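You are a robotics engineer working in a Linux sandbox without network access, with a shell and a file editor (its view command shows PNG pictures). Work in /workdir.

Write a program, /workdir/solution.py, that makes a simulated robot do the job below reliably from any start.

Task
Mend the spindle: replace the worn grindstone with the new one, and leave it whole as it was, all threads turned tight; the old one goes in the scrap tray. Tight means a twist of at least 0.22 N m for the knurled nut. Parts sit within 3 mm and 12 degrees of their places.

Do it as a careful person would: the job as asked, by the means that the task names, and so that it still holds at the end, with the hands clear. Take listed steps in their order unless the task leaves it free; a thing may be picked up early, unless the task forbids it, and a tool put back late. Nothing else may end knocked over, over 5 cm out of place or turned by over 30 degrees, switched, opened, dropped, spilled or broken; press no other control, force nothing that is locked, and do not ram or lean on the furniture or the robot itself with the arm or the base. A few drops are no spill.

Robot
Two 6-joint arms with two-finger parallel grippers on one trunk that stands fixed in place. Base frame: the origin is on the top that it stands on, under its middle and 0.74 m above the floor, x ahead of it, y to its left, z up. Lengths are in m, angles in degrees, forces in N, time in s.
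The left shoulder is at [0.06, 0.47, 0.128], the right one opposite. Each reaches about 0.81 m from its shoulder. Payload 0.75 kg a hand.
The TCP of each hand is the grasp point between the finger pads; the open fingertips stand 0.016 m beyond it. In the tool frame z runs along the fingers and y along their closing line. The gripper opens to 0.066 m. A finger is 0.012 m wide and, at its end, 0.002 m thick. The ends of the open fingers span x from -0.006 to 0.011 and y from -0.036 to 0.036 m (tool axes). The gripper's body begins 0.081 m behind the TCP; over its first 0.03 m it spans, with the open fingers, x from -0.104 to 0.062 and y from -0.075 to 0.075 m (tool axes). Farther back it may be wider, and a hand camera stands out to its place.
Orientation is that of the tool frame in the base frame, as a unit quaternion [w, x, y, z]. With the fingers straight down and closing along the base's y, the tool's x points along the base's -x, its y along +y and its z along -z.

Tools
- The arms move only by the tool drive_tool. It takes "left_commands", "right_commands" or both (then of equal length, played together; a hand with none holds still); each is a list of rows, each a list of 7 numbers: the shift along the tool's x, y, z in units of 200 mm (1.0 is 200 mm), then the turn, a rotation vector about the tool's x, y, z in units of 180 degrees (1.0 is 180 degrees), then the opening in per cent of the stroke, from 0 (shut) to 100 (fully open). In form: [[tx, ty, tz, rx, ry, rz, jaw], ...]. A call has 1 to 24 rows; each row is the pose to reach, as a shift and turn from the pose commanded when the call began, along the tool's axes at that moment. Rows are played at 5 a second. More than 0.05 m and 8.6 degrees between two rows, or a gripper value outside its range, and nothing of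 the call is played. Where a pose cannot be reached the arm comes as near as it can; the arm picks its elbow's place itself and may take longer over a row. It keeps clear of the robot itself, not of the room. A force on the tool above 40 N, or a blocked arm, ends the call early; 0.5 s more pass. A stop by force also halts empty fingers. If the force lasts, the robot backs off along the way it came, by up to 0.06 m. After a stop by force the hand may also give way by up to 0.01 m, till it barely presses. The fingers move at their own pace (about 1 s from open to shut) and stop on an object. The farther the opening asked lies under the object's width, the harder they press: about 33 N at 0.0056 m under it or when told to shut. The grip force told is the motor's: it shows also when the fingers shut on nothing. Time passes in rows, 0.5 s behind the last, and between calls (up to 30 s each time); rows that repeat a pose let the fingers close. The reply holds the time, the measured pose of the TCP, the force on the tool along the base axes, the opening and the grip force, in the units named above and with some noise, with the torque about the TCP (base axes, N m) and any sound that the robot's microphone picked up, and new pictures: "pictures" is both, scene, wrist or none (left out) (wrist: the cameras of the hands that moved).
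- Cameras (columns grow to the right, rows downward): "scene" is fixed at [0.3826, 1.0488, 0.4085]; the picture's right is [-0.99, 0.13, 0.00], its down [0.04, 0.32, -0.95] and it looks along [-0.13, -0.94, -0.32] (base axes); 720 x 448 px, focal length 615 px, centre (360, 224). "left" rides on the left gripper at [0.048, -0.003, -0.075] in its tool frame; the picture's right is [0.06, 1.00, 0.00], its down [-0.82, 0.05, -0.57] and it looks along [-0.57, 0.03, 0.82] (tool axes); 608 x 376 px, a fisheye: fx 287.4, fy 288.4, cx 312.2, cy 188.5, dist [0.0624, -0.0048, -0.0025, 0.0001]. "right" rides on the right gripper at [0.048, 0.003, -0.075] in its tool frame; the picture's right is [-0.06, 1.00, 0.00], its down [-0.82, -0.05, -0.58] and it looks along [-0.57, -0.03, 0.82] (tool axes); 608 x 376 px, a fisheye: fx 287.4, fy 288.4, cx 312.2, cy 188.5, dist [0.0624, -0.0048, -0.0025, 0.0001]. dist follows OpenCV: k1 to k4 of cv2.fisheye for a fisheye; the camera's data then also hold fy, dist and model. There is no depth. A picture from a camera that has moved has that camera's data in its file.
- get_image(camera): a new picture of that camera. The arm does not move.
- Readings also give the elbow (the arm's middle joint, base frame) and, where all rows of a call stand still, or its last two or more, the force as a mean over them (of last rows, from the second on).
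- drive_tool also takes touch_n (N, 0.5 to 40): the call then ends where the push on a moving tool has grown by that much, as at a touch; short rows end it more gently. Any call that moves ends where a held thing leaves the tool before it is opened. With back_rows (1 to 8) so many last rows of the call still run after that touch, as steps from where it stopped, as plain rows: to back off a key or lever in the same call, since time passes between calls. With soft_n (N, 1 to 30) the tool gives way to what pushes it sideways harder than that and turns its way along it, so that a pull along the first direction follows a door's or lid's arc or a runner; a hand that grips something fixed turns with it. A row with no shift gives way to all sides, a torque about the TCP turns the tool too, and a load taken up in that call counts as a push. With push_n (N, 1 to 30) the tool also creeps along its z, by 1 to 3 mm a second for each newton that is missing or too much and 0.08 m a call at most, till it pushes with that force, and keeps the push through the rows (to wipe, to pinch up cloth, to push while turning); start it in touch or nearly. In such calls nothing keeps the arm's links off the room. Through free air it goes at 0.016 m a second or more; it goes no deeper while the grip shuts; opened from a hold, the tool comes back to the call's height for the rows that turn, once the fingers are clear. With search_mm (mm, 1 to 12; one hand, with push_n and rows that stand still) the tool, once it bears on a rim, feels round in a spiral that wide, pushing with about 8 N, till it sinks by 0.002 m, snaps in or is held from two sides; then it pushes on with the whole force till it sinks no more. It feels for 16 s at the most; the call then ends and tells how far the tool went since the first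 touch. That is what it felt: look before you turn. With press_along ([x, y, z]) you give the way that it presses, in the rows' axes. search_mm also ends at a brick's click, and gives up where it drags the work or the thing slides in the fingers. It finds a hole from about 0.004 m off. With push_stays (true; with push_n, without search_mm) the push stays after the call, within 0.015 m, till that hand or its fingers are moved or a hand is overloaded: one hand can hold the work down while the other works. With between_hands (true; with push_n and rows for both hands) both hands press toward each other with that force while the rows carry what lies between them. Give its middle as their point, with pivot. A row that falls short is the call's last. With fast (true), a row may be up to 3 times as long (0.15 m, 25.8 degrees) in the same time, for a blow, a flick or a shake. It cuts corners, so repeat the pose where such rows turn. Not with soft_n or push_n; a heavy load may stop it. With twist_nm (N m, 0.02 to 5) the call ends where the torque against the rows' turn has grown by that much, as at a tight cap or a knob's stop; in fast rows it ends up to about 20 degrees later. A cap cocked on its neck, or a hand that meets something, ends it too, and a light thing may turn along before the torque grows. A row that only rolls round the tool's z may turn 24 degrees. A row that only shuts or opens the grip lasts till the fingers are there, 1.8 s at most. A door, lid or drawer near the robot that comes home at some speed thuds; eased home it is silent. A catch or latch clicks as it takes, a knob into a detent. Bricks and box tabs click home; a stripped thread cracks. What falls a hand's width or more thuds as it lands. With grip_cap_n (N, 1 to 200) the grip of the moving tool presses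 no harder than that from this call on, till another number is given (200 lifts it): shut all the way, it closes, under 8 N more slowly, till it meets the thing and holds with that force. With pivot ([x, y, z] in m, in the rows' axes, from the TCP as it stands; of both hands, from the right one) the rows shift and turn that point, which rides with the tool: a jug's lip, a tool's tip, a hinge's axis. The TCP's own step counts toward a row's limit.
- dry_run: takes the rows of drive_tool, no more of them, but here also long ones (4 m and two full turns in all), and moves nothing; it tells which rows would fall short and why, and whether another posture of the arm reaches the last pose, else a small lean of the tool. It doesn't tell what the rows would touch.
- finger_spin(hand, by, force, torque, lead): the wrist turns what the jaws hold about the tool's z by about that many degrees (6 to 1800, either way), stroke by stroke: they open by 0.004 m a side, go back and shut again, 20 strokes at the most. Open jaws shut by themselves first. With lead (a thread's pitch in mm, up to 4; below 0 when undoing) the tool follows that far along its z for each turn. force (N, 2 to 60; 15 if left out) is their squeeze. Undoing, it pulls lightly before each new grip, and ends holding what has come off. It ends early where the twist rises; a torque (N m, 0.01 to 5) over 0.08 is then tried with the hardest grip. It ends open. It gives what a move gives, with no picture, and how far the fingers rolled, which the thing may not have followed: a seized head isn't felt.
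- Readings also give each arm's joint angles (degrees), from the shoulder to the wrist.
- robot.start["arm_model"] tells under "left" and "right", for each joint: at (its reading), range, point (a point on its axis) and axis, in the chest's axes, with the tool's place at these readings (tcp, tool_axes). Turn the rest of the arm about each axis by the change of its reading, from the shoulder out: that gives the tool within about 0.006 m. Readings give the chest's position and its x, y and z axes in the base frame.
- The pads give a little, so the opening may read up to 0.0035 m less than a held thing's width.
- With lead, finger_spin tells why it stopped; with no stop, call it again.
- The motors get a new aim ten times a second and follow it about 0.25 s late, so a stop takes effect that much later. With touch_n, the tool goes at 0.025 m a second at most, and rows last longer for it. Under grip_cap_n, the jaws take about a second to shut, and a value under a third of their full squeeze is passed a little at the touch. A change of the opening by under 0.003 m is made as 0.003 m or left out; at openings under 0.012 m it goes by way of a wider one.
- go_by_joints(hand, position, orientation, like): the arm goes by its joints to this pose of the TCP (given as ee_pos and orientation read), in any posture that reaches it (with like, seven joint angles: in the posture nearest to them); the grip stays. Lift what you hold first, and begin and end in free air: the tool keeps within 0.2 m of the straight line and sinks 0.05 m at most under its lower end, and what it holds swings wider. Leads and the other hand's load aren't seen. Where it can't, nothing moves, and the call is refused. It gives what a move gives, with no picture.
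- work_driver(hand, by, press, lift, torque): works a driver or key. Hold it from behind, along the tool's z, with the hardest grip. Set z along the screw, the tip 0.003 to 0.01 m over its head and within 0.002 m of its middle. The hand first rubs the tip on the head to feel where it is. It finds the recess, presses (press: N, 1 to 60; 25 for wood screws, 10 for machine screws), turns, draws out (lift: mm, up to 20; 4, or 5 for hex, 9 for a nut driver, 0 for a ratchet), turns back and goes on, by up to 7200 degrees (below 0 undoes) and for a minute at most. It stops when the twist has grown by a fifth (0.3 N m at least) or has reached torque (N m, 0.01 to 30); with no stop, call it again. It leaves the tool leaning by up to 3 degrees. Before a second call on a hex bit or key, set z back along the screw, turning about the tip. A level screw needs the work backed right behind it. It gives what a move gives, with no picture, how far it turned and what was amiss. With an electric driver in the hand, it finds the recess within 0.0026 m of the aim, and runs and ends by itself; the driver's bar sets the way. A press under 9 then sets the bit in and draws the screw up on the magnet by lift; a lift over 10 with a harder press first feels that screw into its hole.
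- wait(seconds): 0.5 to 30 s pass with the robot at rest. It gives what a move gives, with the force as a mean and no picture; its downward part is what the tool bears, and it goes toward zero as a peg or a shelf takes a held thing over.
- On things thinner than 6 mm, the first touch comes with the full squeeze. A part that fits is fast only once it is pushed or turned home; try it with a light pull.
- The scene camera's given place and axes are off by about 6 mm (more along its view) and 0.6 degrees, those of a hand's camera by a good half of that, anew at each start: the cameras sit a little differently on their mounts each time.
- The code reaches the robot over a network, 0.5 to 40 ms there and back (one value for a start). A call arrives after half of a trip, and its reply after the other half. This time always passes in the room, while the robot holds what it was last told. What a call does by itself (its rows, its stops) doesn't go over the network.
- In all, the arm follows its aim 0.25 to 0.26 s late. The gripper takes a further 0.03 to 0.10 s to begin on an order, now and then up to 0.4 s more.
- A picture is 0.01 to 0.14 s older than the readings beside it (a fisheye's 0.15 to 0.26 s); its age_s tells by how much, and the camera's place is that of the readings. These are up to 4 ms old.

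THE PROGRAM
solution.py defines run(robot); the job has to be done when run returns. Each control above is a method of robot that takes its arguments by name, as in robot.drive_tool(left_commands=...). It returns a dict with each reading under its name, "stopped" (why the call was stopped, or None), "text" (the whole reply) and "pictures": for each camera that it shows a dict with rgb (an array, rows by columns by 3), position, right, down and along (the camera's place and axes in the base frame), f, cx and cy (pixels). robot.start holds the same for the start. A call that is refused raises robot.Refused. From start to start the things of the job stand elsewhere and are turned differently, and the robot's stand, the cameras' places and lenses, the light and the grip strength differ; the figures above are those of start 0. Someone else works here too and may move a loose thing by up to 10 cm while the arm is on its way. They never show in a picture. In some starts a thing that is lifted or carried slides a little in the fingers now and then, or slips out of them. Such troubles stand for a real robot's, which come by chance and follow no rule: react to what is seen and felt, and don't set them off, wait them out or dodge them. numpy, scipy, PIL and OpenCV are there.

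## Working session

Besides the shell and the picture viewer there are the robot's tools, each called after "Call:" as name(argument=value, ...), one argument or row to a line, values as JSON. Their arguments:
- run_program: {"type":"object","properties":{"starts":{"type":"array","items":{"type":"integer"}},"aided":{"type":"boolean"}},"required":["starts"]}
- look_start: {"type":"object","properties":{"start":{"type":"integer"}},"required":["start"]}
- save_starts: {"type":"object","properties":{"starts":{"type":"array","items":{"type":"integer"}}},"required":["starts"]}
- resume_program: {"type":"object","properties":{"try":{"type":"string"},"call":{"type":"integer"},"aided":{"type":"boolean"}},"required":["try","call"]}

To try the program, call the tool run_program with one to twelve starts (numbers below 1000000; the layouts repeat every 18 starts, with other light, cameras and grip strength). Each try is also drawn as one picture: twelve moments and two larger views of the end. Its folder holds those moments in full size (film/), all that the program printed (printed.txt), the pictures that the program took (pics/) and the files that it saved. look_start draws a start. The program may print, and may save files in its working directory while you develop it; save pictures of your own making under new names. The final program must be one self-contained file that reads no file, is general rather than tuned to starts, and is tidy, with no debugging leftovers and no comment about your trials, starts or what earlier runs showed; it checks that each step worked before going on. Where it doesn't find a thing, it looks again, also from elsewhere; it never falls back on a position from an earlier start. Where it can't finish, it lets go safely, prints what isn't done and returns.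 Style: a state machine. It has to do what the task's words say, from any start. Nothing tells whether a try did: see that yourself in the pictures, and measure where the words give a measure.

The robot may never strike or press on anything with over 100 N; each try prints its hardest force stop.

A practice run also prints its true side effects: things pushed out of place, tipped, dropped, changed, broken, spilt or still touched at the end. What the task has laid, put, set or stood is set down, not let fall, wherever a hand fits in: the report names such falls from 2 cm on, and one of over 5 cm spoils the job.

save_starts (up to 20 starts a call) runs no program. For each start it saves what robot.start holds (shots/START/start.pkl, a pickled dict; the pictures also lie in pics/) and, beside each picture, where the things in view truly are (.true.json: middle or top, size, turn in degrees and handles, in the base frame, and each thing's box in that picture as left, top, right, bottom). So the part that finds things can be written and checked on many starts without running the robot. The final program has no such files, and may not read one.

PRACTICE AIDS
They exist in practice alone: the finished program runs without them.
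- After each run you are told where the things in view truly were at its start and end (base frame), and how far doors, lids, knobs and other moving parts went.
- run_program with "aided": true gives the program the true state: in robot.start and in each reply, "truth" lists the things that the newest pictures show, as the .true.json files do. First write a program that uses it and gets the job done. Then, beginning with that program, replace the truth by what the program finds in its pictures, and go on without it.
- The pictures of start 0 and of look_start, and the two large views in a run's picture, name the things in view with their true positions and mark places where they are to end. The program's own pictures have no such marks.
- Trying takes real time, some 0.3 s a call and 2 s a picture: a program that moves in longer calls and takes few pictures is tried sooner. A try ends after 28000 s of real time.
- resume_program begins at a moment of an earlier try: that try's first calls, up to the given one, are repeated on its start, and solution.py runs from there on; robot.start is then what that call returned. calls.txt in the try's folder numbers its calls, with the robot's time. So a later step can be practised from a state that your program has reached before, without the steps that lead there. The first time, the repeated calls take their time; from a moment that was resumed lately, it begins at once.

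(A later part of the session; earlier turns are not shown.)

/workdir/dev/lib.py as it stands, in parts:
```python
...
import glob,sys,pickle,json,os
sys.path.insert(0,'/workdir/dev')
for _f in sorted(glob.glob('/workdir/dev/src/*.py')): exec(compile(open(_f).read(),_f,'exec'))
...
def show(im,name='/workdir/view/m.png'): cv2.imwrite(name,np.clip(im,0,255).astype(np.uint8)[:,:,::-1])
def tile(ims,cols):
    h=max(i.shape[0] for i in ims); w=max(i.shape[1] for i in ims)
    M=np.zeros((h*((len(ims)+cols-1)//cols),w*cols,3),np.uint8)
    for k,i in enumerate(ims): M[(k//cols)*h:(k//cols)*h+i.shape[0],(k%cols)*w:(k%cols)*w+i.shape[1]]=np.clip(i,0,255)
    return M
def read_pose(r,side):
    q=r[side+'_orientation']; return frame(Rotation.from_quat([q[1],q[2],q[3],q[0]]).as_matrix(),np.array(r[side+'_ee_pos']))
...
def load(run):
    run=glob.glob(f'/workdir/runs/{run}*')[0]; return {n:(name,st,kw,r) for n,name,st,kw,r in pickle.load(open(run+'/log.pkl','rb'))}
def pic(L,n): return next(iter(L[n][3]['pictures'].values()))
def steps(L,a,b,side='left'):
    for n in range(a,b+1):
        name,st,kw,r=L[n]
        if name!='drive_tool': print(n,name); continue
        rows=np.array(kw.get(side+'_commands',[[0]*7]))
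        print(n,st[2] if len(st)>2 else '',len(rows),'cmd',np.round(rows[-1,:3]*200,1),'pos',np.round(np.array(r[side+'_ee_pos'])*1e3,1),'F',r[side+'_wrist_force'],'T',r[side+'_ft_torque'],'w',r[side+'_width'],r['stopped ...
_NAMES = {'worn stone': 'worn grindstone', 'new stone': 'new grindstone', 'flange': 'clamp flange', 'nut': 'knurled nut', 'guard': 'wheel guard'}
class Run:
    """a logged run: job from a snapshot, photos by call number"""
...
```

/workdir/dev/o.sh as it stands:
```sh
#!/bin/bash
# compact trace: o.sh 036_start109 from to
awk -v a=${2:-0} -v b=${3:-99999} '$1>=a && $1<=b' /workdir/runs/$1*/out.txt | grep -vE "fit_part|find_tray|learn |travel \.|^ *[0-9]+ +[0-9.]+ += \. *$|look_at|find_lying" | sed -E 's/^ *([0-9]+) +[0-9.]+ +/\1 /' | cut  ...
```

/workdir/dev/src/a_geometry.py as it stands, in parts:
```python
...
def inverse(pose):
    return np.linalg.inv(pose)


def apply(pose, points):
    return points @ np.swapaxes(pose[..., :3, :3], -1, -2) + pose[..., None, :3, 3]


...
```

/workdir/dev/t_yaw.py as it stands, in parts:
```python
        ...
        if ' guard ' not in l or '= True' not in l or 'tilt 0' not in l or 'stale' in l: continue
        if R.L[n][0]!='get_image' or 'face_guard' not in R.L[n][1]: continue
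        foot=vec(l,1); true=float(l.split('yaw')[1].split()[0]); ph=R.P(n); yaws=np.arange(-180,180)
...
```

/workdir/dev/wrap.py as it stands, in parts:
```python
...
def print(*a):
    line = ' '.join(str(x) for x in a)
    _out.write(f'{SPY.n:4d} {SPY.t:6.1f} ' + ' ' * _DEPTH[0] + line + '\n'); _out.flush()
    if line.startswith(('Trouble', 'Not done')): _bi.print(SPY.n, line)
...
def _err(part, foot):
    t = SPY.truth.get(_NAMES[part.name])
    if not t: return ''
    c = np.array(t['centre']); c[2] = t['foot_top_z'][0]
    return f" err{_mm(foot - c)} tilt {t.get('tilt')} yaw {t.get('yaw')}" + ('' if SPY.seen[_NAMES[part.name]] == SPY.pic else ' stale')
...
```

Call:
run_program(
  starts=[186,187,188,189,190,191,192,193,194,195,196,197],
  aided=true,
)

```text
start 186: the program ran to its end; ended at 832 s after 636 calls; force stops 0; side effects: none; picture: runs/046_start186/film.png
truly, at the start (base frame, m): new grindstone middle [0.189, 0.289, 0.013], turned 136.0 degrees; clamp flange middle [0.15, 0.1, 0.093], turned 90.0 degrees; wheel guard middle [0.15, 0.1, 0.08], turned 90.0 degrees; worn grindstone middle [0.15, 0.1, 0.074], turned 90.0 degrees; scrap tray top [0.16, -0.2, 0.004], turned 90.0 degrees; scrap tray middle [0.16, -0.2, 0.011], turned 90.0 degrees
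truly, at the end (base frame, m): new grindstone middle [0.15, 0.1, 0.074], turned -165.0 degrees; clamp flange middle [0.15, 0.1, 0.093], turned 96.0 degrees; wheel guard middle [0.15, 0.1, 0.08], turned 87.0 degrees; worn grindstone middle [0.156, -0.2, 0.017], turned 131.0 degrees; scrap tray top [0.16, -0.2, 0.004], turned 90.0 degrees; scrap tray middle [0.16, -0.2, 0.011], turned 90.0 degrees
calls 636 t 831.6 real 1378 from 18:44:25 cpu 34

start 187: the program ran to its end; ended at 778 s after 643 calls; force stops 0; side effects: none; picture: runs/046_start187/film.png
truly, at the start (base frame, m): new grindstone middle [0.112, 0.027, 0.013], turned -164.0 degrees; clamp flange middle [0.247, 0.177, 0.093], turned -135.0 degrees; wheel guard middle [0.248, 0.177, 0.08], turned -135.0 degrees; worn grindstone middle [0.247, 0.177, 0.074], turned -135.0 degrees; scrap tray top [0.453, 0.396, 0.004], turned -135.0 degrees; scrap tray middle [0.453, 0.396, 0.011], turned -135.0 degrees; leaflet middle [0.377, 0.01, 0.133], turned -139.0 degrees
truly, at the end (base frame, m): new grindstone middle [0.247, 0.177, 0.074], turned -174.0 degrees; clamp flange middle [0.248, 0.176, 0.093], turned 55.0 degrees; wheel guard middle [0.248, 0.177, 0.08], turned -137.0 degrees; worn grindstone middle [0.454, 0.399, 0.017], turned -86.0 degrees; scrap tray top [0.455, 0.396, 0.004], turned -135.0 degrees; scrap tray middle [0.455, 0.396, 0.011], turned -135.0 degrees
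341 Trouble while trying to fit the flange: the left arm did not get there: stopped in row 1 (left hand): the held thing left the tool; the commanded pose is now the measured one
399 Trouble while trying to start the nut on its thread: the left arm did not get there: stopped in row 5 (left hand): the held thing left the tool; the commanded pose is now the measured one
calls 643 t 777.7 real 1346 from 18:43:30 cpu 92

start 188: the program ran to its end; ended at 706 s after 583 calls; force stops 0; side effects: none; picture: runs/046_start188/film.png
truly, at the start (base frame, m): new grindstone middle [0.092, 0.074, 0.013], turned -5.0 degrees; clamp flange middle [0.247, 0.177, 0.093], turned -135.0 degrees; wheel guard middle [0.248, 0.177, 0.08], turned -135.0 degrees; worn grindstone middle [0.247, 0.177, 0.074], turned -135.0 degrees; scrap tray top [0.453, 0.396, 0.004], turned -135.0 degrees; scrap tray middle [0.453, 0.396, 0.011], turned -135.0 degrees; leaflet middle [0.312, -0.04, 0.133], turned -135.0 degrees
truly, at the end (base frame, m): new grindstone middle [0.247, 0.177, 0.074], turned -5.0 degrees; clamp flange middle [0.248, 0.177, 0.093], turned -136.0 degrees; wheel guard middle [0.248, 0.177, 0.08], turned -136.0 degrees; worn grindstone middle [0.453, 0.402, 0.017], turned -85.0 degrees; scrap tray top [0.453, 0.396, 0.004], turned -135.0 degrees; scrap tray middle [0.453, 0.396, 0.011], turned -135.0 degrees
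371 Trouble while trying to start the nut on its thread: the left arm did not get there: stopped in row 1 (left hand): the held thing left the tool; the commanded pose is now the measured one
499 Trouble while trying to tighten the nut: the nut took only 0.26 N m
calls 583 t 706.4 real 1200 from 18:44:21 cpu 58

start 189: the program ran to its end; ended at 856 s after 651 calls; force stops 0; side effects: none; picture: runs/046_start189/film.png
truly, at the start (base frame, m): new grindstone middle [0.239, 0.307, 0.013], turned 34.0 degrees; clamp flange middle [0.15, 0.1, 0.093], turned 90.0 degrees; wheel guard middle [0.15, 0.1, 0.08], turned 90.0 degrees; worn grindstone middle [0.15, 0.1, 0.074], turned 90.0 degrees; scrap tray top [0.16, -0.2, 0.004], turned 90.0 degrees; scrap tray middle [0.16, -0.2, 0.011], turned 90.0 degrees
truly, at the end (base frame, m): new grindstone middle [0.15, 0.1, 0.074], turned 64.0 degrees; clamp flange middle [0.15, 0.101, 0.093], turned 89.0 degrees; wheel guard middle [0.15, 0.1, 0.08], turned 89.0 degrees; worn grindstone middle [0.161, -0.201, 0.017], turned -30.0 degrees; scrap tray top [0.16, -0.2, 0.004], turned 90.0 degrees; scrap tray middle [0.16, -0.2, 0.011], turned 90.0 degrees
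calls 651 t 856.2 real 1433 from 18:43:27 cpu 37

start 190: the program ran to its end; ended at 717 s after 621 calls; force stops 0; side effects: none; picture: runs/046_start190/film.png
truly, at the start (base frame, m): new grindstone middle [0.133, 0.004, 0.013], turned 78.0 degrees; clamp flange middle [0.247, 0.177, 0.093], turned -135.0 degrees; knurled nut middle [0.247, 0.177, 0.107], turned -135.0 degrees; wheel guard middle [0.248, 0.177, 0.08], turned -135.0 degrees; worn grindstone middle [0.247, 0.177, 0.074], turned -135.0 degrees; scrap tray top [0.453, 0.396, 0.004], turned -135.0 degrees; scrap tray middle [0.453, 0.396, 0.011], turned -135.0 degrees
truly, at the end (base frame, m): new grindstone middle [0.247, 0.177, 0.074], turned -117.0 degrees; clamp flange middle [0.248, 0.176, 0.093], turned -136.0 degrees; knurled nut middle [0.247, 0.177, 0.107], turned 131.0 degrees; wheel guard middle [0.248, 0.177, 0.08], turned -135.0 degrees; worn grindstone middle [0.456, 0.399, 0.017], turned -85.0 degrees; scrap tray top [0.454, 0.396, 0.004], turned -135.0 degrees; scrap tray middle [0.454, 0.396, 0.011], turned -135.0 degrees
263 Trouble while trying to fit the new stone: the left arm did not get there: stopped in row 16 (left hand): the held thing left the tool; the commanded pose is now the measured one
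518 Trouble while trying to tighten the nut: the nut took only 0.28 N m
535 Trouble while trying to tighten the nut: the nut took only 0.31 N m
calls 621 t 716.6 real 1205 from 18:44:15 cpu 48

start 191: the program ran to its end; ended at 662 s after 568 calls; force stops 0; side effects: none; picture: runs/046_start191/film.png
truly, at the start (base frame, m): new grindstone middle [0.029, -0.114, 0.013], turned -49.0 degrees; clamp flange middle [0.177, 0.106, 0.093], turned -135.0 degrees; wheel guard middle [0.177, 0.106, 0.08], turned -135.0 degrees; worn grindstone middle [0.177, 0.106, 0.074], turned -135.0 degrees; scrap tray top [0.382, 0.325, 0.004], turned -135.0 degrees; scrap tray middle [0.382, 0.325, 0.011], turned -135.0 degrees
truly, at the end (base frame, m): new grindstone middle [0.177, 0.106, 0.074], turned -161.0 degrees; clamp flange middle [0.177, 0.106, 0.093], turned -145.0 degrees; wheel guard middle [0.177, 0.106, 0.08], turned -137.0 degrees; worn grindstone middle [0.383, 0.33, 0.017], turned -115.0 degrees; scrap tray top [0.383, 0.325, 0.004], turned -135.0 degrees; scrap tray middle [0.383, 0.325, 0.011], turned -135.0 degrees
478 Trouble while trying to tighten the nut: the nut took only 0.27 N m
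calls 568 t 662.1 real 1145 from 18:44:11 cpu 37

start 192: the program ran to its end; ended at 669 s after 578 calls; force stops 0; side effects: none; picture: runs/046_start192/film.png
truly, at the start (base frame, m): new grindstone middle [0.115, 0.068, 0.013], turned -106.0 degrees; clamp flange middle [0.247, 0.177, 0.093], turned -135.0 degrees; knurled nut middle [0.247, 0.177, 0.107], turned -135.0 degrees; wheel guard middle [0.248, 0.177, 0.08], turned -135.0 degrees; worn grindstone middle [0.247, 0.177, 0.074], turned -135.0 degrees; scrap tray top [0.453, 0.396, 0.004], turned -135.0 degrees; scrap tray middle [0.453, 0.396, 0.011], turned -135.0 degrees; leaflet middle [0.46, 0.069, 0.133], turned -116.0 degrees
truly, at the end (base frame, m): new grindstone middle [0.247, 0.177, 0.074], turned -175.0 degrees; clamp flange middle [0.248, 0.177, 0.093], turned -95.0 degrees; knurled nut middle [0.247, 0.177, 0.107], turned 27.0 degrees; wheel guard middle [0.248, 0.177, 0.08], turned -136.0 degrees; worn grindstone middle [0.454, 0.393, 0.017], turned -55.0 degrees; scrap tray top [0.453, 0.396, 0.004], turned -135.0 degrees; scrap tray middle [0.453, 0.396, 0.011], turned -135.0 degrees
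calls 578 t 669.5 real 1209 from 18:42:52 cpu 45

start 193: the program ran to its end; ended at 720 s after 603 calls; force stops 0; side effects: none; picture: runs/046_start193/film.png
truly, at the start (base frame, m): new grindstone middle [0.198, 0.14, 0.013], turned 20.0 degrees; clamp flange middle [0.177, -0.035, 0.093], turned 135.0 degrees; wheel guard middle [0.177, -0.036, 0.08], turned 135.0 degrees; worn grindstone middle [0.177, -0.035, 0.074], turned 135.0 degrees; scrap tray top [0.396, -0.24, 0.004], turned 135.0 degrees; scrap tray middle [0.396, -0.24, 0.011], turned 135.0 degrees; leaflet middle [-0.107, -0.167, 0.133], turned 139.0 degrees
truly, at the end (base frame, m): new grindstone middle [0.177, -0.035, 0.074], turned 90.0 degrees; clamp flange middle [0.177, -0.035, 0.093], turned 115.0 degrees; knurled nut middle [0.177, -0.035, 0.107], turned 175.0 degrees; wheel guard middle [0.177, -0.036, 0.08], turned 137.0 degrees; worn grindstone middle [0.398, -0.245, 0.017], turned 165.0 degrees; scrap tray top [0.396, -0.24, 0.004], turned 135.0 degrees; scrap tray middle [0.396, -0.24, 0.011], turned 135.0 degrees
calls 603 t 720.0 real 1298 from 18:42:52 cpu 46

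start 194: the program ran to its end; ended at 654 s after 584 calls; force stops 0; side effects: none; picture: runs/046_start194/film.png
truly, at the start (base frame, m): new grindstone middle [0.108, -0.063, 0.013], turned -173.0 degrees; clamp flange middle [0.247, 0.177, 0.093], turned -135.0 degrees; wheel guard middle [0.248, 0.177, 0.08], turned -135.0 degrees; worn grindstone middle [0.247, 0.177, 0.074], turned -135.0 degrees; scrap tray top [0.453, 0.396, 0.004], turned -135.0 degrees; scrap tray middle [0.453, 0.396, 0.011], turned -135.0 degrees
truly, at the end (base frame, m): new grindstone middle [0.247, 0.177, 0.074], turned 177.0 degrees; clamp flange middle [0.248, 0.177, 0.093], turned -135.0 degrees; wheel guard middle [0.248, 0.177, 0.08], turned -135.0 degrees; worn grindstone middle [0.452, 0.395, 0.017], turned -85.0 degrees; scrap tray top [0.454, 0.396, 0.004], turned -135.0 degrees; scrap tray middle [0.454, 0.396, 0.011], turned -135.0 degrees
497 Trouble while trying to tighten the nut: the nut took only 0.34 N m
calls 584 t 654.2 real 1106 from 18:43:37 cpu 33

start 195: the program ran to its end; ended at 824 s after 628 calls; force stops 0; side effects: none; picture: runs/046_start195/film.png
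truly, at the start (base frame, m): new grindstone middle [0.091, 0.278, 0.013], turned -117.0 degrees; clamp flange middle [0.15, 0.1, 0.093], turned 90.0 degrees; wheel guard middle [0.15, 0.1, 0.08], turned 90.0 degrees; worn grindstone middle [0.15, 0.1, 0.074], turned 90.0 degrees; scrap tray top [0.16, -0.2, 0.004], turned 90.0 degrees; scrap tray middle [0.16, -0.2, 0.011], turned 90.0 degrees
truly, at the end (base frame, m): new grindstone middle [0.15, 0.1, 0.074], turned -127.0 degrees; clamp flange middle [0.15, 0.099, 0.093], turned 91.0 degrees; wheel guard middle [0.15, 0.1, 0.08], turned 89.0 degrees; worn grindstone middle [0.155, -0.203, 0.017], turned 51.0 degrees; scrap tray top [0.16, -0.2, 0.004], turned 90.0 degrees; scrap tray middle [0.16, -0.2, 0.011], turned 90.0 degrees
calls 628 t 823.6 real 1456 from 18:42:47 cpu 33

start 196: the program ran to its end; ended at 642 s after 555 calls; force stops 0; side effects: none; picture: runs/046_start196/film.png
truly, at the start (base frame, m): new grindstone middle [0.069, 0.082, 0.013], turned 17.0 degrees; clamp flange middle [0.247, 0.177, 0.093], turned -135.0 degrees; wheel guard middle [0.248, 0.177, 0.08], turned -135.0 degrees; worn grindstone middle [0.247, 0.177, 0.074], turned -135.0 degrees; scrap tray top [0.453, 0.396, 0.004], turned -135.0 degrees; scrap tray middle [0.453, 0.396, 0.011], turned -135.0 degrees
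truly, at the end (base frame, m): new grindstone middle [0.248, 0.176, 0.074], turned 94.0 degrees; clamp flange middle [0.247, 0.176, 0.093], turned -135.0 degrees; wheel guard middle [0.248, 0.177, 0.08], turned -135.0 degrees; worn grindstone middle [0.455, 0.395, 0.017], turned -58.0 degrees; scrap tray top [0.455, 0.396, 0.004], turned -135.0 degrees; scrap tray middle [0.455, 0.396, 0.011], turned -135.0 degrees; leaflet middle [0.453, 0.085, 0.133], turned -128.0 degrees
468 Trouble while trying to tighten the nut: the nut took only 0.29 N m
calls 555 t 641.9 real 1186 from 18:42:52 cpu 35

start 197: the program ran to its end; ended at 920 s after 706 calls; force stops 0; side effects: none; picture: runs/046_start197/film.png
truly, at the start (base frame, m): new grindstone middle [0.073, 0.101, 0.013], turned -167.0 degrees; clamp flange middle [0.248, -0.106, 0.093], turned 135.0 degrees; wheel guard middle [0.247, -0.106, 0.08], turned 135.0 degrees; worn grindstone middle [0.248, -0.106, 0.074], turned 135.0 degrees; scrap tray top [0.481, -0.301, 0.004], turned 127.0 degrees; leaflet middle [0.174, -0.282, 0.133], turned 149.0 degrees; scrap tray middle [0.481, -0.301, 0.011], turned 127.0 degrees
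truly, at the end (base frame, m): new grindstone middle [0.247, -0.106, 0.074], turned -96.0 degrees; clamp flange middle [0.247, -0.106, 0.093], turned 130.0 degrees; wheel guard middle [0.247, -0.106, 0.08], turned 134.0 degrees; worn grindstone middle [0.485, -0.299, 0.017], turned 85.0 degrees; scrap tray top [0.483, -0.297, 0.004], turned 126.0 degrees; leaflet middle [0.181, -0.276, 0.133], turned 151.0 degrees; scrap tray middle [0.483, -0.297, 0.011], turned 126.0 degrees
59 Trouble while trying to take off the guard: the guard does not sit well in the hand
62 Trouble while trying to take off the guard: the guard does not sit well in the hand
76 Trouble while trying to take off the guard: the guard does not come to stand
78 Trouble while trying to take off the guard: the right arm did not get there: stopped in row 15 (right hand): the held thing left the tool; the commanded pose is now the measured one
410 Trouble while trying to fit the flange: the right arm did not get there: stopped in row 4 (right hand): the held thing left the tool; the commanded pose is now the measured one
617 Trouble while trying to fit the guard: the right arm did not get there: stopped in row 1 (right hand): the held thing left the tool; the commanded pose is now the measured one
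calls 706 t 920.1 real 1559 from 18:43:42 cpu 123
```

```bash
cd /workdir; dev/o.sh 046_start197 30 150 210; python3 dev/slips.py 046
```

```text
32 choose_stroke  = None right gauged ['left', 'right'] stroke (np.int64(-80), np.int64(200)) lean 0  spindle (252.2,-99.8,0.0)@137 err(5.2,6.2,0.0) tilt 0 yaw 135.0 tray (491.7,-287.3,0.0)@132 leaflet (169.0,-
32 guard_off 
32 take guard table
32 choose_grip guard table = (right, 0.048, (253.4,-97.7,148.5) y60/l-0) 
32 take_hold right guard (253.4,-97.7,148.5) y60/l-0 0.048
34 track . guard = True (251.9,-100.1,11.2) err(4.9,5.9,-0.8) tilt 0 yaw 135.0
46 settle right (253.2,-98.0,168.2) y60/l-0 = None miss (0.4,0.2,2.5) 0.1deg
47 track . guard = True (251.9,-99.8,11.2) err(4.9,6.2,-0.8) tilt 0 yaw 135.0
53 lower right (253.2,-97.7,147.7) y60/l-0 5 = False miss (0.3,-0.3,0.2) F [-0.6, 1.4, 2.5]
55 check_hold right guard = . hold (-0.6,-1.8,132.7) w 0.0245 tip 0.9 err(6.0,7.9,1.0) tilt 0 yaw 135.0
55 = True w 0.0245 hold (-0.6,-1.8,132.7)
56 ** stopped: None heard: pop
56 = right 
56 park right spindle
56 choose_spot right spindle = (420.0,-480.0,0.0)@137 
59 Trouble while trying to take off the guard: the guard does not sit well in the hand
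59 recover 
60 guard_off 
60 take guard table
60 = right 
60 park right spindle
60 choose_spot right spindle = (420.0,-480.0,0.0)@137 
62 Trouble while trying to take off the guard: the guard does not sit well in the hand
62 recover 
63 guard_off 
63 take guard table
63 = right 
63 park right spindle
63 choose_spot right spindle = (420.0,-480.0,0.0)@137 
65 check_hold right guard = . hold (5.3,17.2,130.7) w 0.0245 tip 9.0 err(-5.2,10.9,18.1) tilt 4 yaw 134.0
65 choose_spot right spindle = (420.0,-160.0,0.0)@147 
68 check_hold right guard = . hold (-0.8,22.7,127.8) w 0.0245 tip 4.7 err(-8.8,16.2,24.3) tilt 12 yaw 143.0
68 set_down right (420.0,-160.0,0.0)@147
74 lower right (417.7,-155.2,111.7) y70/l2 5 = True miss (1.3,1.6,38.2) F [1.3, 1.6, 4.4]
76 lower right (417.7,-155.2,111.7) y70/l2 7 = True miss (0.9,0.5,38.3) F [-1.3, -2.3, 1.1]
76 Trouble while trying to take off the guard: the guard does not come to stand
76 recover 
77 guard_off 
77 take guard table
77 = right 
77 park right spindle
77 choose_spot right spindle = (420.0,-480.0,0.0)@47 
78 ** stopped: stopped in row 15 (right hand): the held thing left the tool; the commanded pose is now the measured one heard: None
78 Trouble while trying to take off the guard: the right arm did not get there: stopped in row 15 (right hand): the held thing left the tool; the commanded pose is now the measured one
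78 recover 
80 guard_off 
80 seek guard
82 examine guard (384.4,-438.6,39.1)
87 put guard (392.8,-370.4,38.6) y-87/l-90 = None tilt 90 to -98 mid (383.6,-437.3,38.2) true (372.0,-447.0,37.0) tilt 90
87 = True 
87 take guard table
87 face_guard 
87 choose_grip guard table = (right, 0.066, (374.3,-505.7,42.2) y-98/l40) 
87 take_hold right guard (374.3,-505.7,42.2) y-98/l40 0.066
91 track . guard = True (393.5,-371.2,35.6) tilt 88 to -97 mid (385.1,-438.1,37.4) true (372.0,-447.0,37.0) tilt 90
94 settle right (376.5,-506.5,68.6) y-97/l38 = None miss (0.5,0.3,0.7) 0.2deg
95 track . guard = True (393.4,-370.6,33.6) tilt 88 to -97 mid (385.2,-437.5,35.9) true (372.0,-447.0,37.0) tilt 90
102 lower right (376.9,-505.9,42.5) y-97/l38 5 = False miss (0.1,-0.2,0.3) F [-0.1, -0.5, 2.2]
104 check_hold right guard = . hold (102.2,0.7,88.1) w 0.0245 tip 88.1 err(21.8,74.2,44.8) tilt 90 yaw 171.0
104 = True w 0.0245 hold (102.2,0.7,88.1)
106 check_hold right guard = . hold (102.2,0.7,88.1) w 0.0245 tip 87.6 err(22.8,76.5,64.9) tilt 80 yaw 175.0
106 = right 
106 park right spindle
106 choose_spot right spindle = (480.3,-480.1,0.2)@-100 
109 check_hold right guard = . hold (45.6,-2.1,126.1) w 0.0245 tip 29.9 err(7.4,-23.0,23.7) tilt 29 yaw -179.0
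109 choose_spot right spindle = (458.9,-480.0,0.6)@-90 
111 check_hold right guard = . hold (46.3,-1.9,126.3) w 0.0245 tip 1.9 err(11.7,8.9,1.5) tilt 2 yaw -167.0
111 set_down right (458.9,-480.0,0.6)@-90
119 lower right (460.8,-482.9,117.1) y-90/l-19 5 = True miss (-0.2,1.1,18.4) F [0.0, 2.0, 7.6]
119 put guard (458.7,-478.6,1.0)@-90 = None tilt 1 to -6 mid (458.7,-478.6,68.5) true (446.0,-489.0,68.0) tilt 1
121 let_go right table = None 
121 seek guard
125 examine guard (459.6,-474.8,68.2)
129 put guard (460.8,-473.6,0.6)@-0 = None tilt 1 to -108 mid (460.8,-473.6,68.1) true (445.0,-487.0,68.0) tilt 0
129 = True 
129 nut_off 
129 unscrew 
129 take_hold right nut (249.8,-100.7,120.0) y-160/l-0 0.048
133 track . nut = True (250.1,-98.7,100.2) err(2.1,7.3,0.2) tilt 0 yaw 135.0
139 settle right (247.8,-99.6,136.2) y-160/l-0 = None miss (-0.7,0.4,0.2) 0.2deg
140 track . nut = True (250.4,-99.3,99.9) err(2.4,6.7,-0.1) tilt 0 yaw 135.0
145 lower right (248.0,-100.2,119.9) y-160/l-0 5 = False miss (0.5,-0.0,0.2) F [1.1, 1.5, 2.1]
147 check_hold right nut = . hold (2.5,-0.7,17.4) w 0.0331 tip 0.0 err(2.9,6.8,1.6) tilt 0 yaw 135.0
147 = True w 0.0331 hold (2.5,-0.7,17.4)
046_start187 341 clamp flange ['travel', 'go', 'fit_on'] rows 22 row 1  from [416. 285.  50.] to [410. 276.  53.] heard None [((414, 279, 7), 0)]
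046_start187 399 knurled nut ['travel', 'go', 'fit_on'] rows 20 row 5  from [319. 303.  44.] to [309. 278.  67.] heard None [((347, 226, 17), 90), ((353, 219, 17), 90)]
046_start188 371 knurled nut ['travel', 'go', 'fit_on'] rows 16 row 1  from [386. 260.  42.] to [381. 255.  47.] heard None [((379, 267, 7), 0)]
046_start190 263 new grindstone ['travel', 'go', 'fit_on'] rows 19 row 16 from [138.   8.  43.] to [238. 142. 157.] heard None [((114, -4, 13), 180)]
046_start197 78 wheel guard ['travel', 'go', 'hover'] rows 24 row 15 from [ 417. -174.  149.] to [ 444. -382.  188.] heard None [((383, -448, 38), 90), ((373, -447, 37), 90), ((372, -447, 37), 90)]
046_start197 410 clamp flange ['travel', 'go', 'fit_on'] rows 20 row 4  from [ 418. -199.   46.] to [ 403. -186.   82.] heard None [((412, -193, 7), 0)]
046_start197 617 wheel guard ['travel', 'go', 'fit_on'] rows 24 row 1  from [ 445. -484.  159.] to [ 446. -485.  165.] heard None [((441, -479, 68), 0)]
```

```bash
cd /workdir && grep choose_stroke runs/046_start197/out.txt | cut -c1-420; python3 - <<'E'
import sys; sys.path.insert(0,'/workdir/dev')
from lib import *
R=Run('046_start197'); steps(R.L,53,78,'right')
ims=[]
for n in range(53,78):
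    if R.L[n][0]=='get_image':
        im=pic(R.L,n)['rgb'].copy(); cv2.putText(im,str(n),(5,20),0,.7,(255,0,0),2); ims.append(im)
        for k in (n,n+1):
            for t in R.L[k][3].get('truth',[]):
                if t['name'] in('wheel guard','leaflet','scrap tray'): print(n,k,{a:b for a,b in t.items() if a in('name','centre','tilt','yaw','foot_top_z')})
show(tile(ims,3))
E
```

```text
  32   53.4  choose_stroke  = None right gauged ['left', 'right'] stroke (np.int64(-80), np.int64(200)) lean 0  spindle (252.2,-99.8,0.0)@137 err(5.2,6.2,0.0) tilt 0 yaw 135.0 tray (491.7,-287.3,0.0)@132 leaflet (169.0,-274.8,0.0)@148 spots 568 offs [ 1.25 -0.56  0.11  1.33  3.49 -1.51] offs_r [ 1.54  0.04 -0.2  -0.19 -3.69  2.01]
53 steer 1 cmd [-0.1 -0.4  2.5] pos [ 256.1 -115.1  147.6] F [-0.6, 1.4, 2.5] T [-0.13, 0.15, -0.03] w 0.0479 
54 take_hold 2 cmd [ 0.  0. -0.] pos [ 254.7 -114.5  145.5] F [-2.7, -2.0, 0.0] T [0.23, -0.14, -0.01] w 0.0245 
55 get_image
56 move 11 cmd [   8.1    1.5 -124.8] pos [ 256.5 -116.   267.3] F [-3.6, -6.7, -6.5] T [0.16, -0.02, 0.01] w 0.0245 
57 travel 24 cmd [ 112.1 -224.9   -0. ] pos [ 399.9 -321.8  266.2] F [-0.5, 0.1, -5.5] T [0.1, -0.15, -0.01] w 0.0245 
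58 travel 18 cmd [131.7 -92.  118.3] pos [ 404.1 -485.6  162.1] F [1.1, -0.6, 2.0] T [0.02, 0.21, 0.04] w 0.0245 
59 get_image
60 recover 2 cmd [-0. -0.  0.] pos [ 404.  -485.6  161.8] F [1.6, -0.7, 1.4] T [0.01, 0.19, 0.0] w 0.0245 
61 travel 3 cmd [-0.6 -2.1  1. ] pos [ 404.2 -485.8  157.6] F [-4.6, -0.5, -4.5] T [0.07, -0.01, 0.03] w 0.0245 
62 get_image
63 recover 2 cmd [0. 0. 0.] pos [ 404.3 -485.8  157.7] F [-4.5, -0.6, -1.8] T [0.06, -0.01, -0.01] w 0.0245 
64 travel 3 cmd [-0.4 -1.4 -3.1] pos [ 405.8 -485.8  157.4] F [-2.6, -0.8, -3.1] T [0.0, 0.18, -0.03] w 0.0245 
65 get_image
66 travel 24 cmd [-261.6  125.5  -42.9] pos [ 427.2 -197.1  195.1] F [-5.7, -4.4, -5.5] T [0.03, 0.01, -0.01] w 0.0245 
67 travel 5 cmd [-22.2  21.1  27.8] pos [ 422.1 -171.2  169.3] F [0.3, 0.6, 1.8] T [-0.05, 0.17, -0.04] w 0.0245 
68 get_image
69 steer 2 cmd [7.7 6.6 6.8] pos [ 414.9 -174.5  161.8] F [-0.1, 0.4, -0.7] T [0.19, -0.06, 0.03] w 0.0245 
70 steer 1 cmd [-2.1 -0.8  4. ] pos [ 416.1 -175.1  157.5] F [1.2, 1.5, 0.5] T [-0.1, 0.2, -0.01] w 0.0245 
71 steer 1 cmd [-0.9  0.9  3.8] pos [ 416.3 -174.4  154.1] F [1.1, 0.8, 0.7] T [-0.05, 0.21, -0.02] w 0.0245 
72 steer 1 cmd [-0.7  1.6  3.9] pos [ 415.6 -173.8  150. ] F [1.1, 0.7, 0.4] T [-0.09, 0.23, -0.07] w 0.0245 
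73 steer 1 cmd [ 1.2 -1.9  4.5] pos [ 417.1 -172.7  148.8] F [3.8, 5.3, 10.8] T [-0.11, 0.31, -0.03] w 0.0245 
74 <genexpr> 1 cmd [-0.9  1.4 -3.3] pos [ 417.5 -172.9  148.8] F [1.3, 1.6, 4.4] T [0.07, -0.16, 0.0] w 0.0245 
75 steer 1 cmd [1.2 1.3 3.8] pos [ 417.4 -173.   148.8] F [2.8, 1.7, 8.3] T [0.09, -0.12, -0.01] w 0.0245 
76 <genexpr> 1 cmd [-1.1 -1.3 -3.9] pos [ 417. -174.  149.] F [-1.3, -2.3, 1.1] T [0.21, -0.19, 0.03] w 0.0245 
77 recover 2 cmd [-0.  0.  0.] pos [ 416.9 -174.1  149. ] F [-1.3, -1.4, 1.7] T [0.18, -0.17, 0.03] w 0.0245 
78 travel 24 cmd [295.6 -96.5  35.3] pos [ 444.3 -382.3  188.5] F [3.6, 0.1, 2.2] T [-0.01, 0.14, 0.0] w 0.0 stopped in row 15 (right hand): the held thing left the tool; the commanded pose is now the measured one
55 55 {'name': 'wheel guard', 'centre': [0.247, -0.106, 0.08], 'yaw': 135.0, 'tilt': 0, 'foot_top_z': [0.012, 0.147]}
55 55 {'name': 'scrap tray', 'yaw': 127.0}
55 55 {'name': 'leaflet', 'centre': [0.174, -0.282, 0.133], 'yaw': 149.0, 'tilt': 0, 'foot_top_z': [0.0, 0.265]}
55 55 {'name': 'scrap tray', 'centre': [0.481, -0.301, 0.011], 'yaw': 127.0, 'tilt': 0, 'foot_top_z': [0.0, 0.022]}
55 56 {'name': 'wheel guard', 'centre': [0.251, -0.105, 0.196], 'yaw': 133.0, 'tilt': 3, 'foot_top_z': [0.126, 0.265]}
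55 56 {'name': 'scrap tray', 'yaw': 127.0}
55 56 {'name': 'leaflet', 'centre': [0.174, -0.282, 0.133], 'yaw': 149.0, 'tilt': 0, 'foot_top_z': [0.0, 0.265]}
55 56 {'name': 'scrap tray', 'centre': [0.481, -0.301, 0.011], 'yaw': 127.0, 'tilt': 0, 'foot_top_z': [0.0, 0.022]}
59 59 {'name': 'wheel guard', 'centre': [0.404, -0.485, 0.085], 'yaw': 133.0, 'tilt': 5, 'foot_top_z': [0.013, 0.156]}
59 59 {'name': 'scrap tray', 'yaw': 127.0}
59 59 {'name': 'scrap tray', 'centre': [0.481, -0.301, 0.011], 'yaw': 127.0, 'tilt': 0, 'foot_top_z': [0.0, 0.022]}
59 59 {'name': 'leaflet', 'centre': [0.174, -0.282, 0.133], 'yaw': 149.0, 'tilt': 0, 'foot_top_z': [0.0, 0.265]}
59 60 {'name': 'wheel guard', 'centre': [0.403, -0.485, 0.084], 'yaw': 133.0, 'tilt': 5, 'foot_top_z': [0.013, 0.156]}
59 60 {'name': 'scrap tray', 'yaw': 127.0}
59 60 {'name': 'scrap tray', 'centre': [0.481, -0.301, 0.011], 'yaw': 127.0, 'tilt': 0, 'foot_top_z': [0.0, 0.022]}
59 60 {'name': 'leaflet', 'centre': [0.174, -0.282, 0.133], 'yaw': 149.0, 'tilt': 0, 'foot_top_z': [0.0, 0.265]}
62 62 {'name': 'wheel guard', 'centre': [0.403, -0.486, 0.08], 'yaw': 133.0, 'tilt': 4, 'foot_top_z': [0.009, 0.151]}
62 62 {'name': 'scrap tray', 'yaw': 127.0}
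62 62 {'name': 'scrap tray', 'centre': [0.481, -0.301, 0.011], 'yaw': 127.0, 'tilt': 0, 'foot_top_z': [0.0, 0.022]}
62 62 {'name': 'leaflet', 'centre': [0.174, -0.282, 0.133], 'yaw': 149.0, 'tilt': 0, 'foot_top_z': [0.0, 0.265]}
62 63 {'name': 'wheel guard', 'centre': [0.403, -0.486, 0.08], 'yaw': 133.0, 'tilt': 4, 'foot_top_z': [0.009, 0.151]}
62 63 {'name': 'scrap tray', 'yaw': 127.0}
62 63 {'name': 'scrap tray', 'centre': [0.481, -0.301, 0.011], 'yaw': 127.0, 'tilt': 0, 'foot_top_z': [0.0, 0.022]}
62 63 {'name': 'leaflet', 'centre': [0.174, -0.282, 0.133], 'yaw': 149.0, 'tilt': 0, 'foot_top_z': [0.0, 0.265]}
65 65 {'name': 'wheel guard', 'centre': [0.405, -0.486, 0.08], 'yaw': 134.0, 'tilt': 4, 'foot_top_z': [0.009, 0.151]}
65 65 {'name': 'scrap tray', 'yaw': 127.0}
65 65 {'name': 'scrap tray', 'centre': [0.481, -0.301, 0.011], 'yaw': 127.0, 'tilt': 0, 'foot_top_z': [0.0, 0.022]}
65 65 {'name': 'leaflet', 'centre': [0.174, -0.282, 0.133], 'yaw': 149.0, 'tilt': 0, 'foot_top_z': [0.0, 0.265]}
65 66 {'name': 'wheel guard', 'centre': [0.437, -0.191, 0.12], 'yaw': 143.0, 'tilt': 11, 'foot_top_z': [0.043, 0.196]}
65 66 {'name': 'scrap tray', 'yaw': 127.0}
65 66 {'name': 'scrap tray', 'centre': [0.481, -0.301, 0.011], 'yaw': 127.0, 'tilt': 0, 'foot_top_z': [0.0, 0.022]}
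65 66 {'name': 'leaflet', 'centre': [0.174, -0.282, 0.133], 'yaw': 149.0, 'tilt': 0, 'foot_top_z': [0.0, 0.265]}
68 68 {'name': 'wheel guard', 'centre': [0.433, -0.163, 0.094], 'yaw': 143.0, 'tilt': 12, 'foot_top_z': [0.017, 0.171]}
68 68 {'name': 'scrap tray', 'yaw': 127.0}
68 68 {'name': 'scrap tray', 'centre': [0.481, -0.301, 0.011], 'yaw': 127.0, 'tilt': 0, 'foot_top_z': [0.0, 0.022]}
68 68 {'name': 'leaflet', 'centre': [0.174, -0.282, 0.133], 'yaw': 149.0, 'tilt': 0, 'foot_top_z': [0.0, 0.265]}
68 69 {'name': 'wheel guard', 'centre': [0.426, -0.172, 0.086], 'yaw': 144.0, 'tilt': 12, 'foot_top_z': [0.009, 0.163]}
68 69 {'name': 'scrap tray', 'yaw': 127.0}
68 69 {'name': 'scrap tray', 'centre': [0.481, -0.301, 0.011], 'yaw': 127.0, 'tilt': 0, 'foot_top_z': [0.0, 0.022]}
68 69 {'name': 'leaflet', 'centre': [0.174, -0.282, 0.133], 'yaw': 149.0, 'tilt': 0, 'foot_top_z': [0.0, 0.265]}
```

View /workdir/view/m.png

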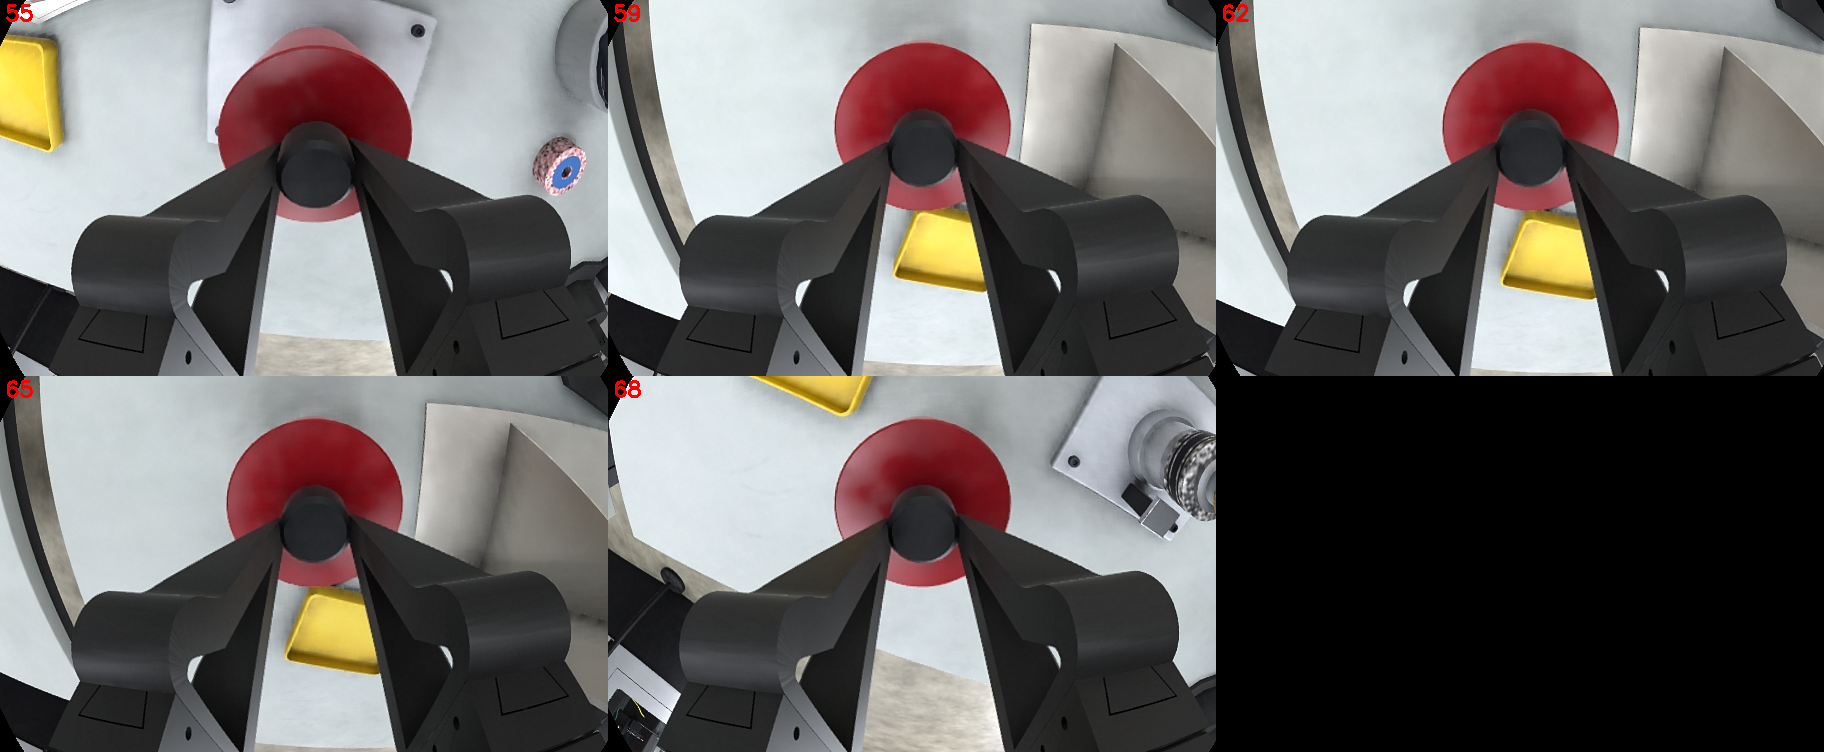

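```bash
cd /workdir && grep -l "does not sit well" runs/0[34]*/out.txt | xargs -I{} sh -c 'echo {}; grep "does not sit well" {} | cut -c1-110' | head -50; cat > dev/t_slide.py <<'E'
"""true slides of held parts in the fingers, from the truth in the replies"""
import sys; sys.path.insert(0,'/workdir/dev')
from lib import *
for d in sorted(sum((glob.glob(f'/workdir/runs/{p}*') for p in sys.argv[1:]),[])):
    try: L=load(d.split('/')[-1])
    except Exception as e: continue
    prev={}
    for n in sorted(L):
        name,st,kw,r=L[n]
        if 'left_width' not in r: continue
        for side in ('left','right'):
            if side+'_commands' not in kw: continue
            w=r[side+'_width']; shut=kw[side+'_commands'][-1][6]==0 and w>0.01
            P=read_pose(r,side); held=None
            for t in r.get('truth',[]):
                if 'centre' in t and t['name'] in _NAMES.values() if False else 'centre' in t and t['name'] in('wheel guard','clamp flange','knurled nut','new grindstone','worn grindstone'):
                    wd={'wheel guard':.0245,'clamp flange':.026,'knurled nut':.033,'new grindstone':.057,'worn grindstone':.057}[t['name']]
                    c=apply(inverse(P),np.array([t['centre']]))[0]
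                    if shut and abs(w-wd)<.003 and np.linalg.norm(c-[0,0,.065 if 'guard' in t['name'] else .012])<.035:
                        if held is None or np.linalg.norm(c)<np.linalg.norm(held[1]): held=(t['name'],c,t.get('tilt'))
            p=prev.get(side)
            if held and p and p[0]==held[0] and abs(held[1][2]-p[1][2])>.0035: print(d[-12:],n,st[1:4],held[0],np.round(p[1]*1e3),'->',np.round(held[1]*1e3),p[2],held[2])
            prev[side]=held
E
python3 dev/t_slide.py 046 043 041 040 039 038 2>&1 | cut -c1-170 | head -70
```

```text
runs/035_start92/out.txt
    raise Setback(f'the {part.name} does not sit well in the hand')
<run_path>.Setback: the worn stone does not sit well in the hand
runs/046_start197/out.txt
  59   90.7 Trouble while trying to take off the guard: the guard does not sit well in the hand
  62   93.8 Trouble while trying to take off the guard: the guard does not sit well in the hand
041_start129 381 ['drive', 'follow', 'travel'] new grindstone [-5. -2. 12.] -> [  4. -11.  17.] 0 1
041_start129 571 ['drive', 'follow', 'move'] knurled nut [14.  5. 18.] -> [10. -7. 22.] 0 0
041_start132 195 ['drive', 'follow', 'travel'] knurled nut [-6.  1. 13.] -> [2. 1. 9.] 1 2
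041_start133 476 ['drive', 'follow', 'travel'] clamp flange [ 1. -3. 14.] -> [-3. -6. 19.] 0 0
041_start134 1193 ['drive', 'follow', 'move'] clamp flange [ 7. -1. 16.] -> [ 6. -3. 35.] 0 5
041_start137 226 ['drive', 'follow', 'travel'] clamp flange [-0.  0. 14.] -> [ 0. -0. 18.] 23 1
041_start137 351 ['drive', 'follow', 'move'] new grindstone [5. 1. 7.] -> [-3. -2. 31.] 0 0
043_start147 283 ['follow', 'travel', 'go'] worn grindstone [  3. -10.  16.] -> [-7.  9. 11.] 1 16
043_start147 364 ['follow', 'travel', 'go'] new grindstone [-5. -2. 11.] -> [  3. -10.  16.] 1 0
043_start147 411 ['follow', 'travel', 'go'] clamp flange [-9.  5. 13.] -> [ 8. -9. 20.] 1 2
043_start157 298 ['follow', 'travel', 'go'] new grindstone [ 7.  6. 10.] -> [ 8. -3. 14.] 1 3
043_start159 261 ['follow', 'travel', 'go'] worn grindstone [ 0.  1. 10.] -> [ 2. -1. 15.] 1 3
043_start161 48 ['follow', 'move', 'take'] wheel guard [-7. 10. 65.] -> [-10.  10.  69.] 0 3
043_start161 427 ['follow', 'move', 'roll_nut'] knurled nut [  6. -13.  13.] -> [ 2. 13. 17.] 0 0
043_start161 586 ['follow', 'steer', 'sink'] wheel guard [-8.  9. 66.] -> [-9.  9. 69.] 1 2
046_start187 586 ['follow', 'travel', 'go'] wheel guard [  1. -10.  65.] -> [-2. -6. 70.] 1 1
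046_start188 190 ['follow', 'travel', 'go'] clamp flange [ 3. -4. 13.] -> [ 4. -4. 19.] 1 1
046_start188 370 ['follow', 'move', 'take'] knurled nut [ 6. -3.  9.] -> [ 6. -3. 15.] 0 1
046_start190 385 ['follow', 'travel', 'go'] clamp flange [ 2.  1. 15.] -> [ 2. -0. 20.] 1 1
046_start197 56 ['follow', 'move', 'take'] wheel guard [-8. 10. 65.] -> [-12.  10.  71.] 0 3
046_start197 58 ['follow', 'travel', 'go'] wheel guard [-7.  0. 71.] -> [-3. -5. 77.] 2 5
046_start197 616 ['follow', 'move', 'take'] wheel guard [ 5. -3. 66.] -> [-4. -6. 90.] 1 1
```

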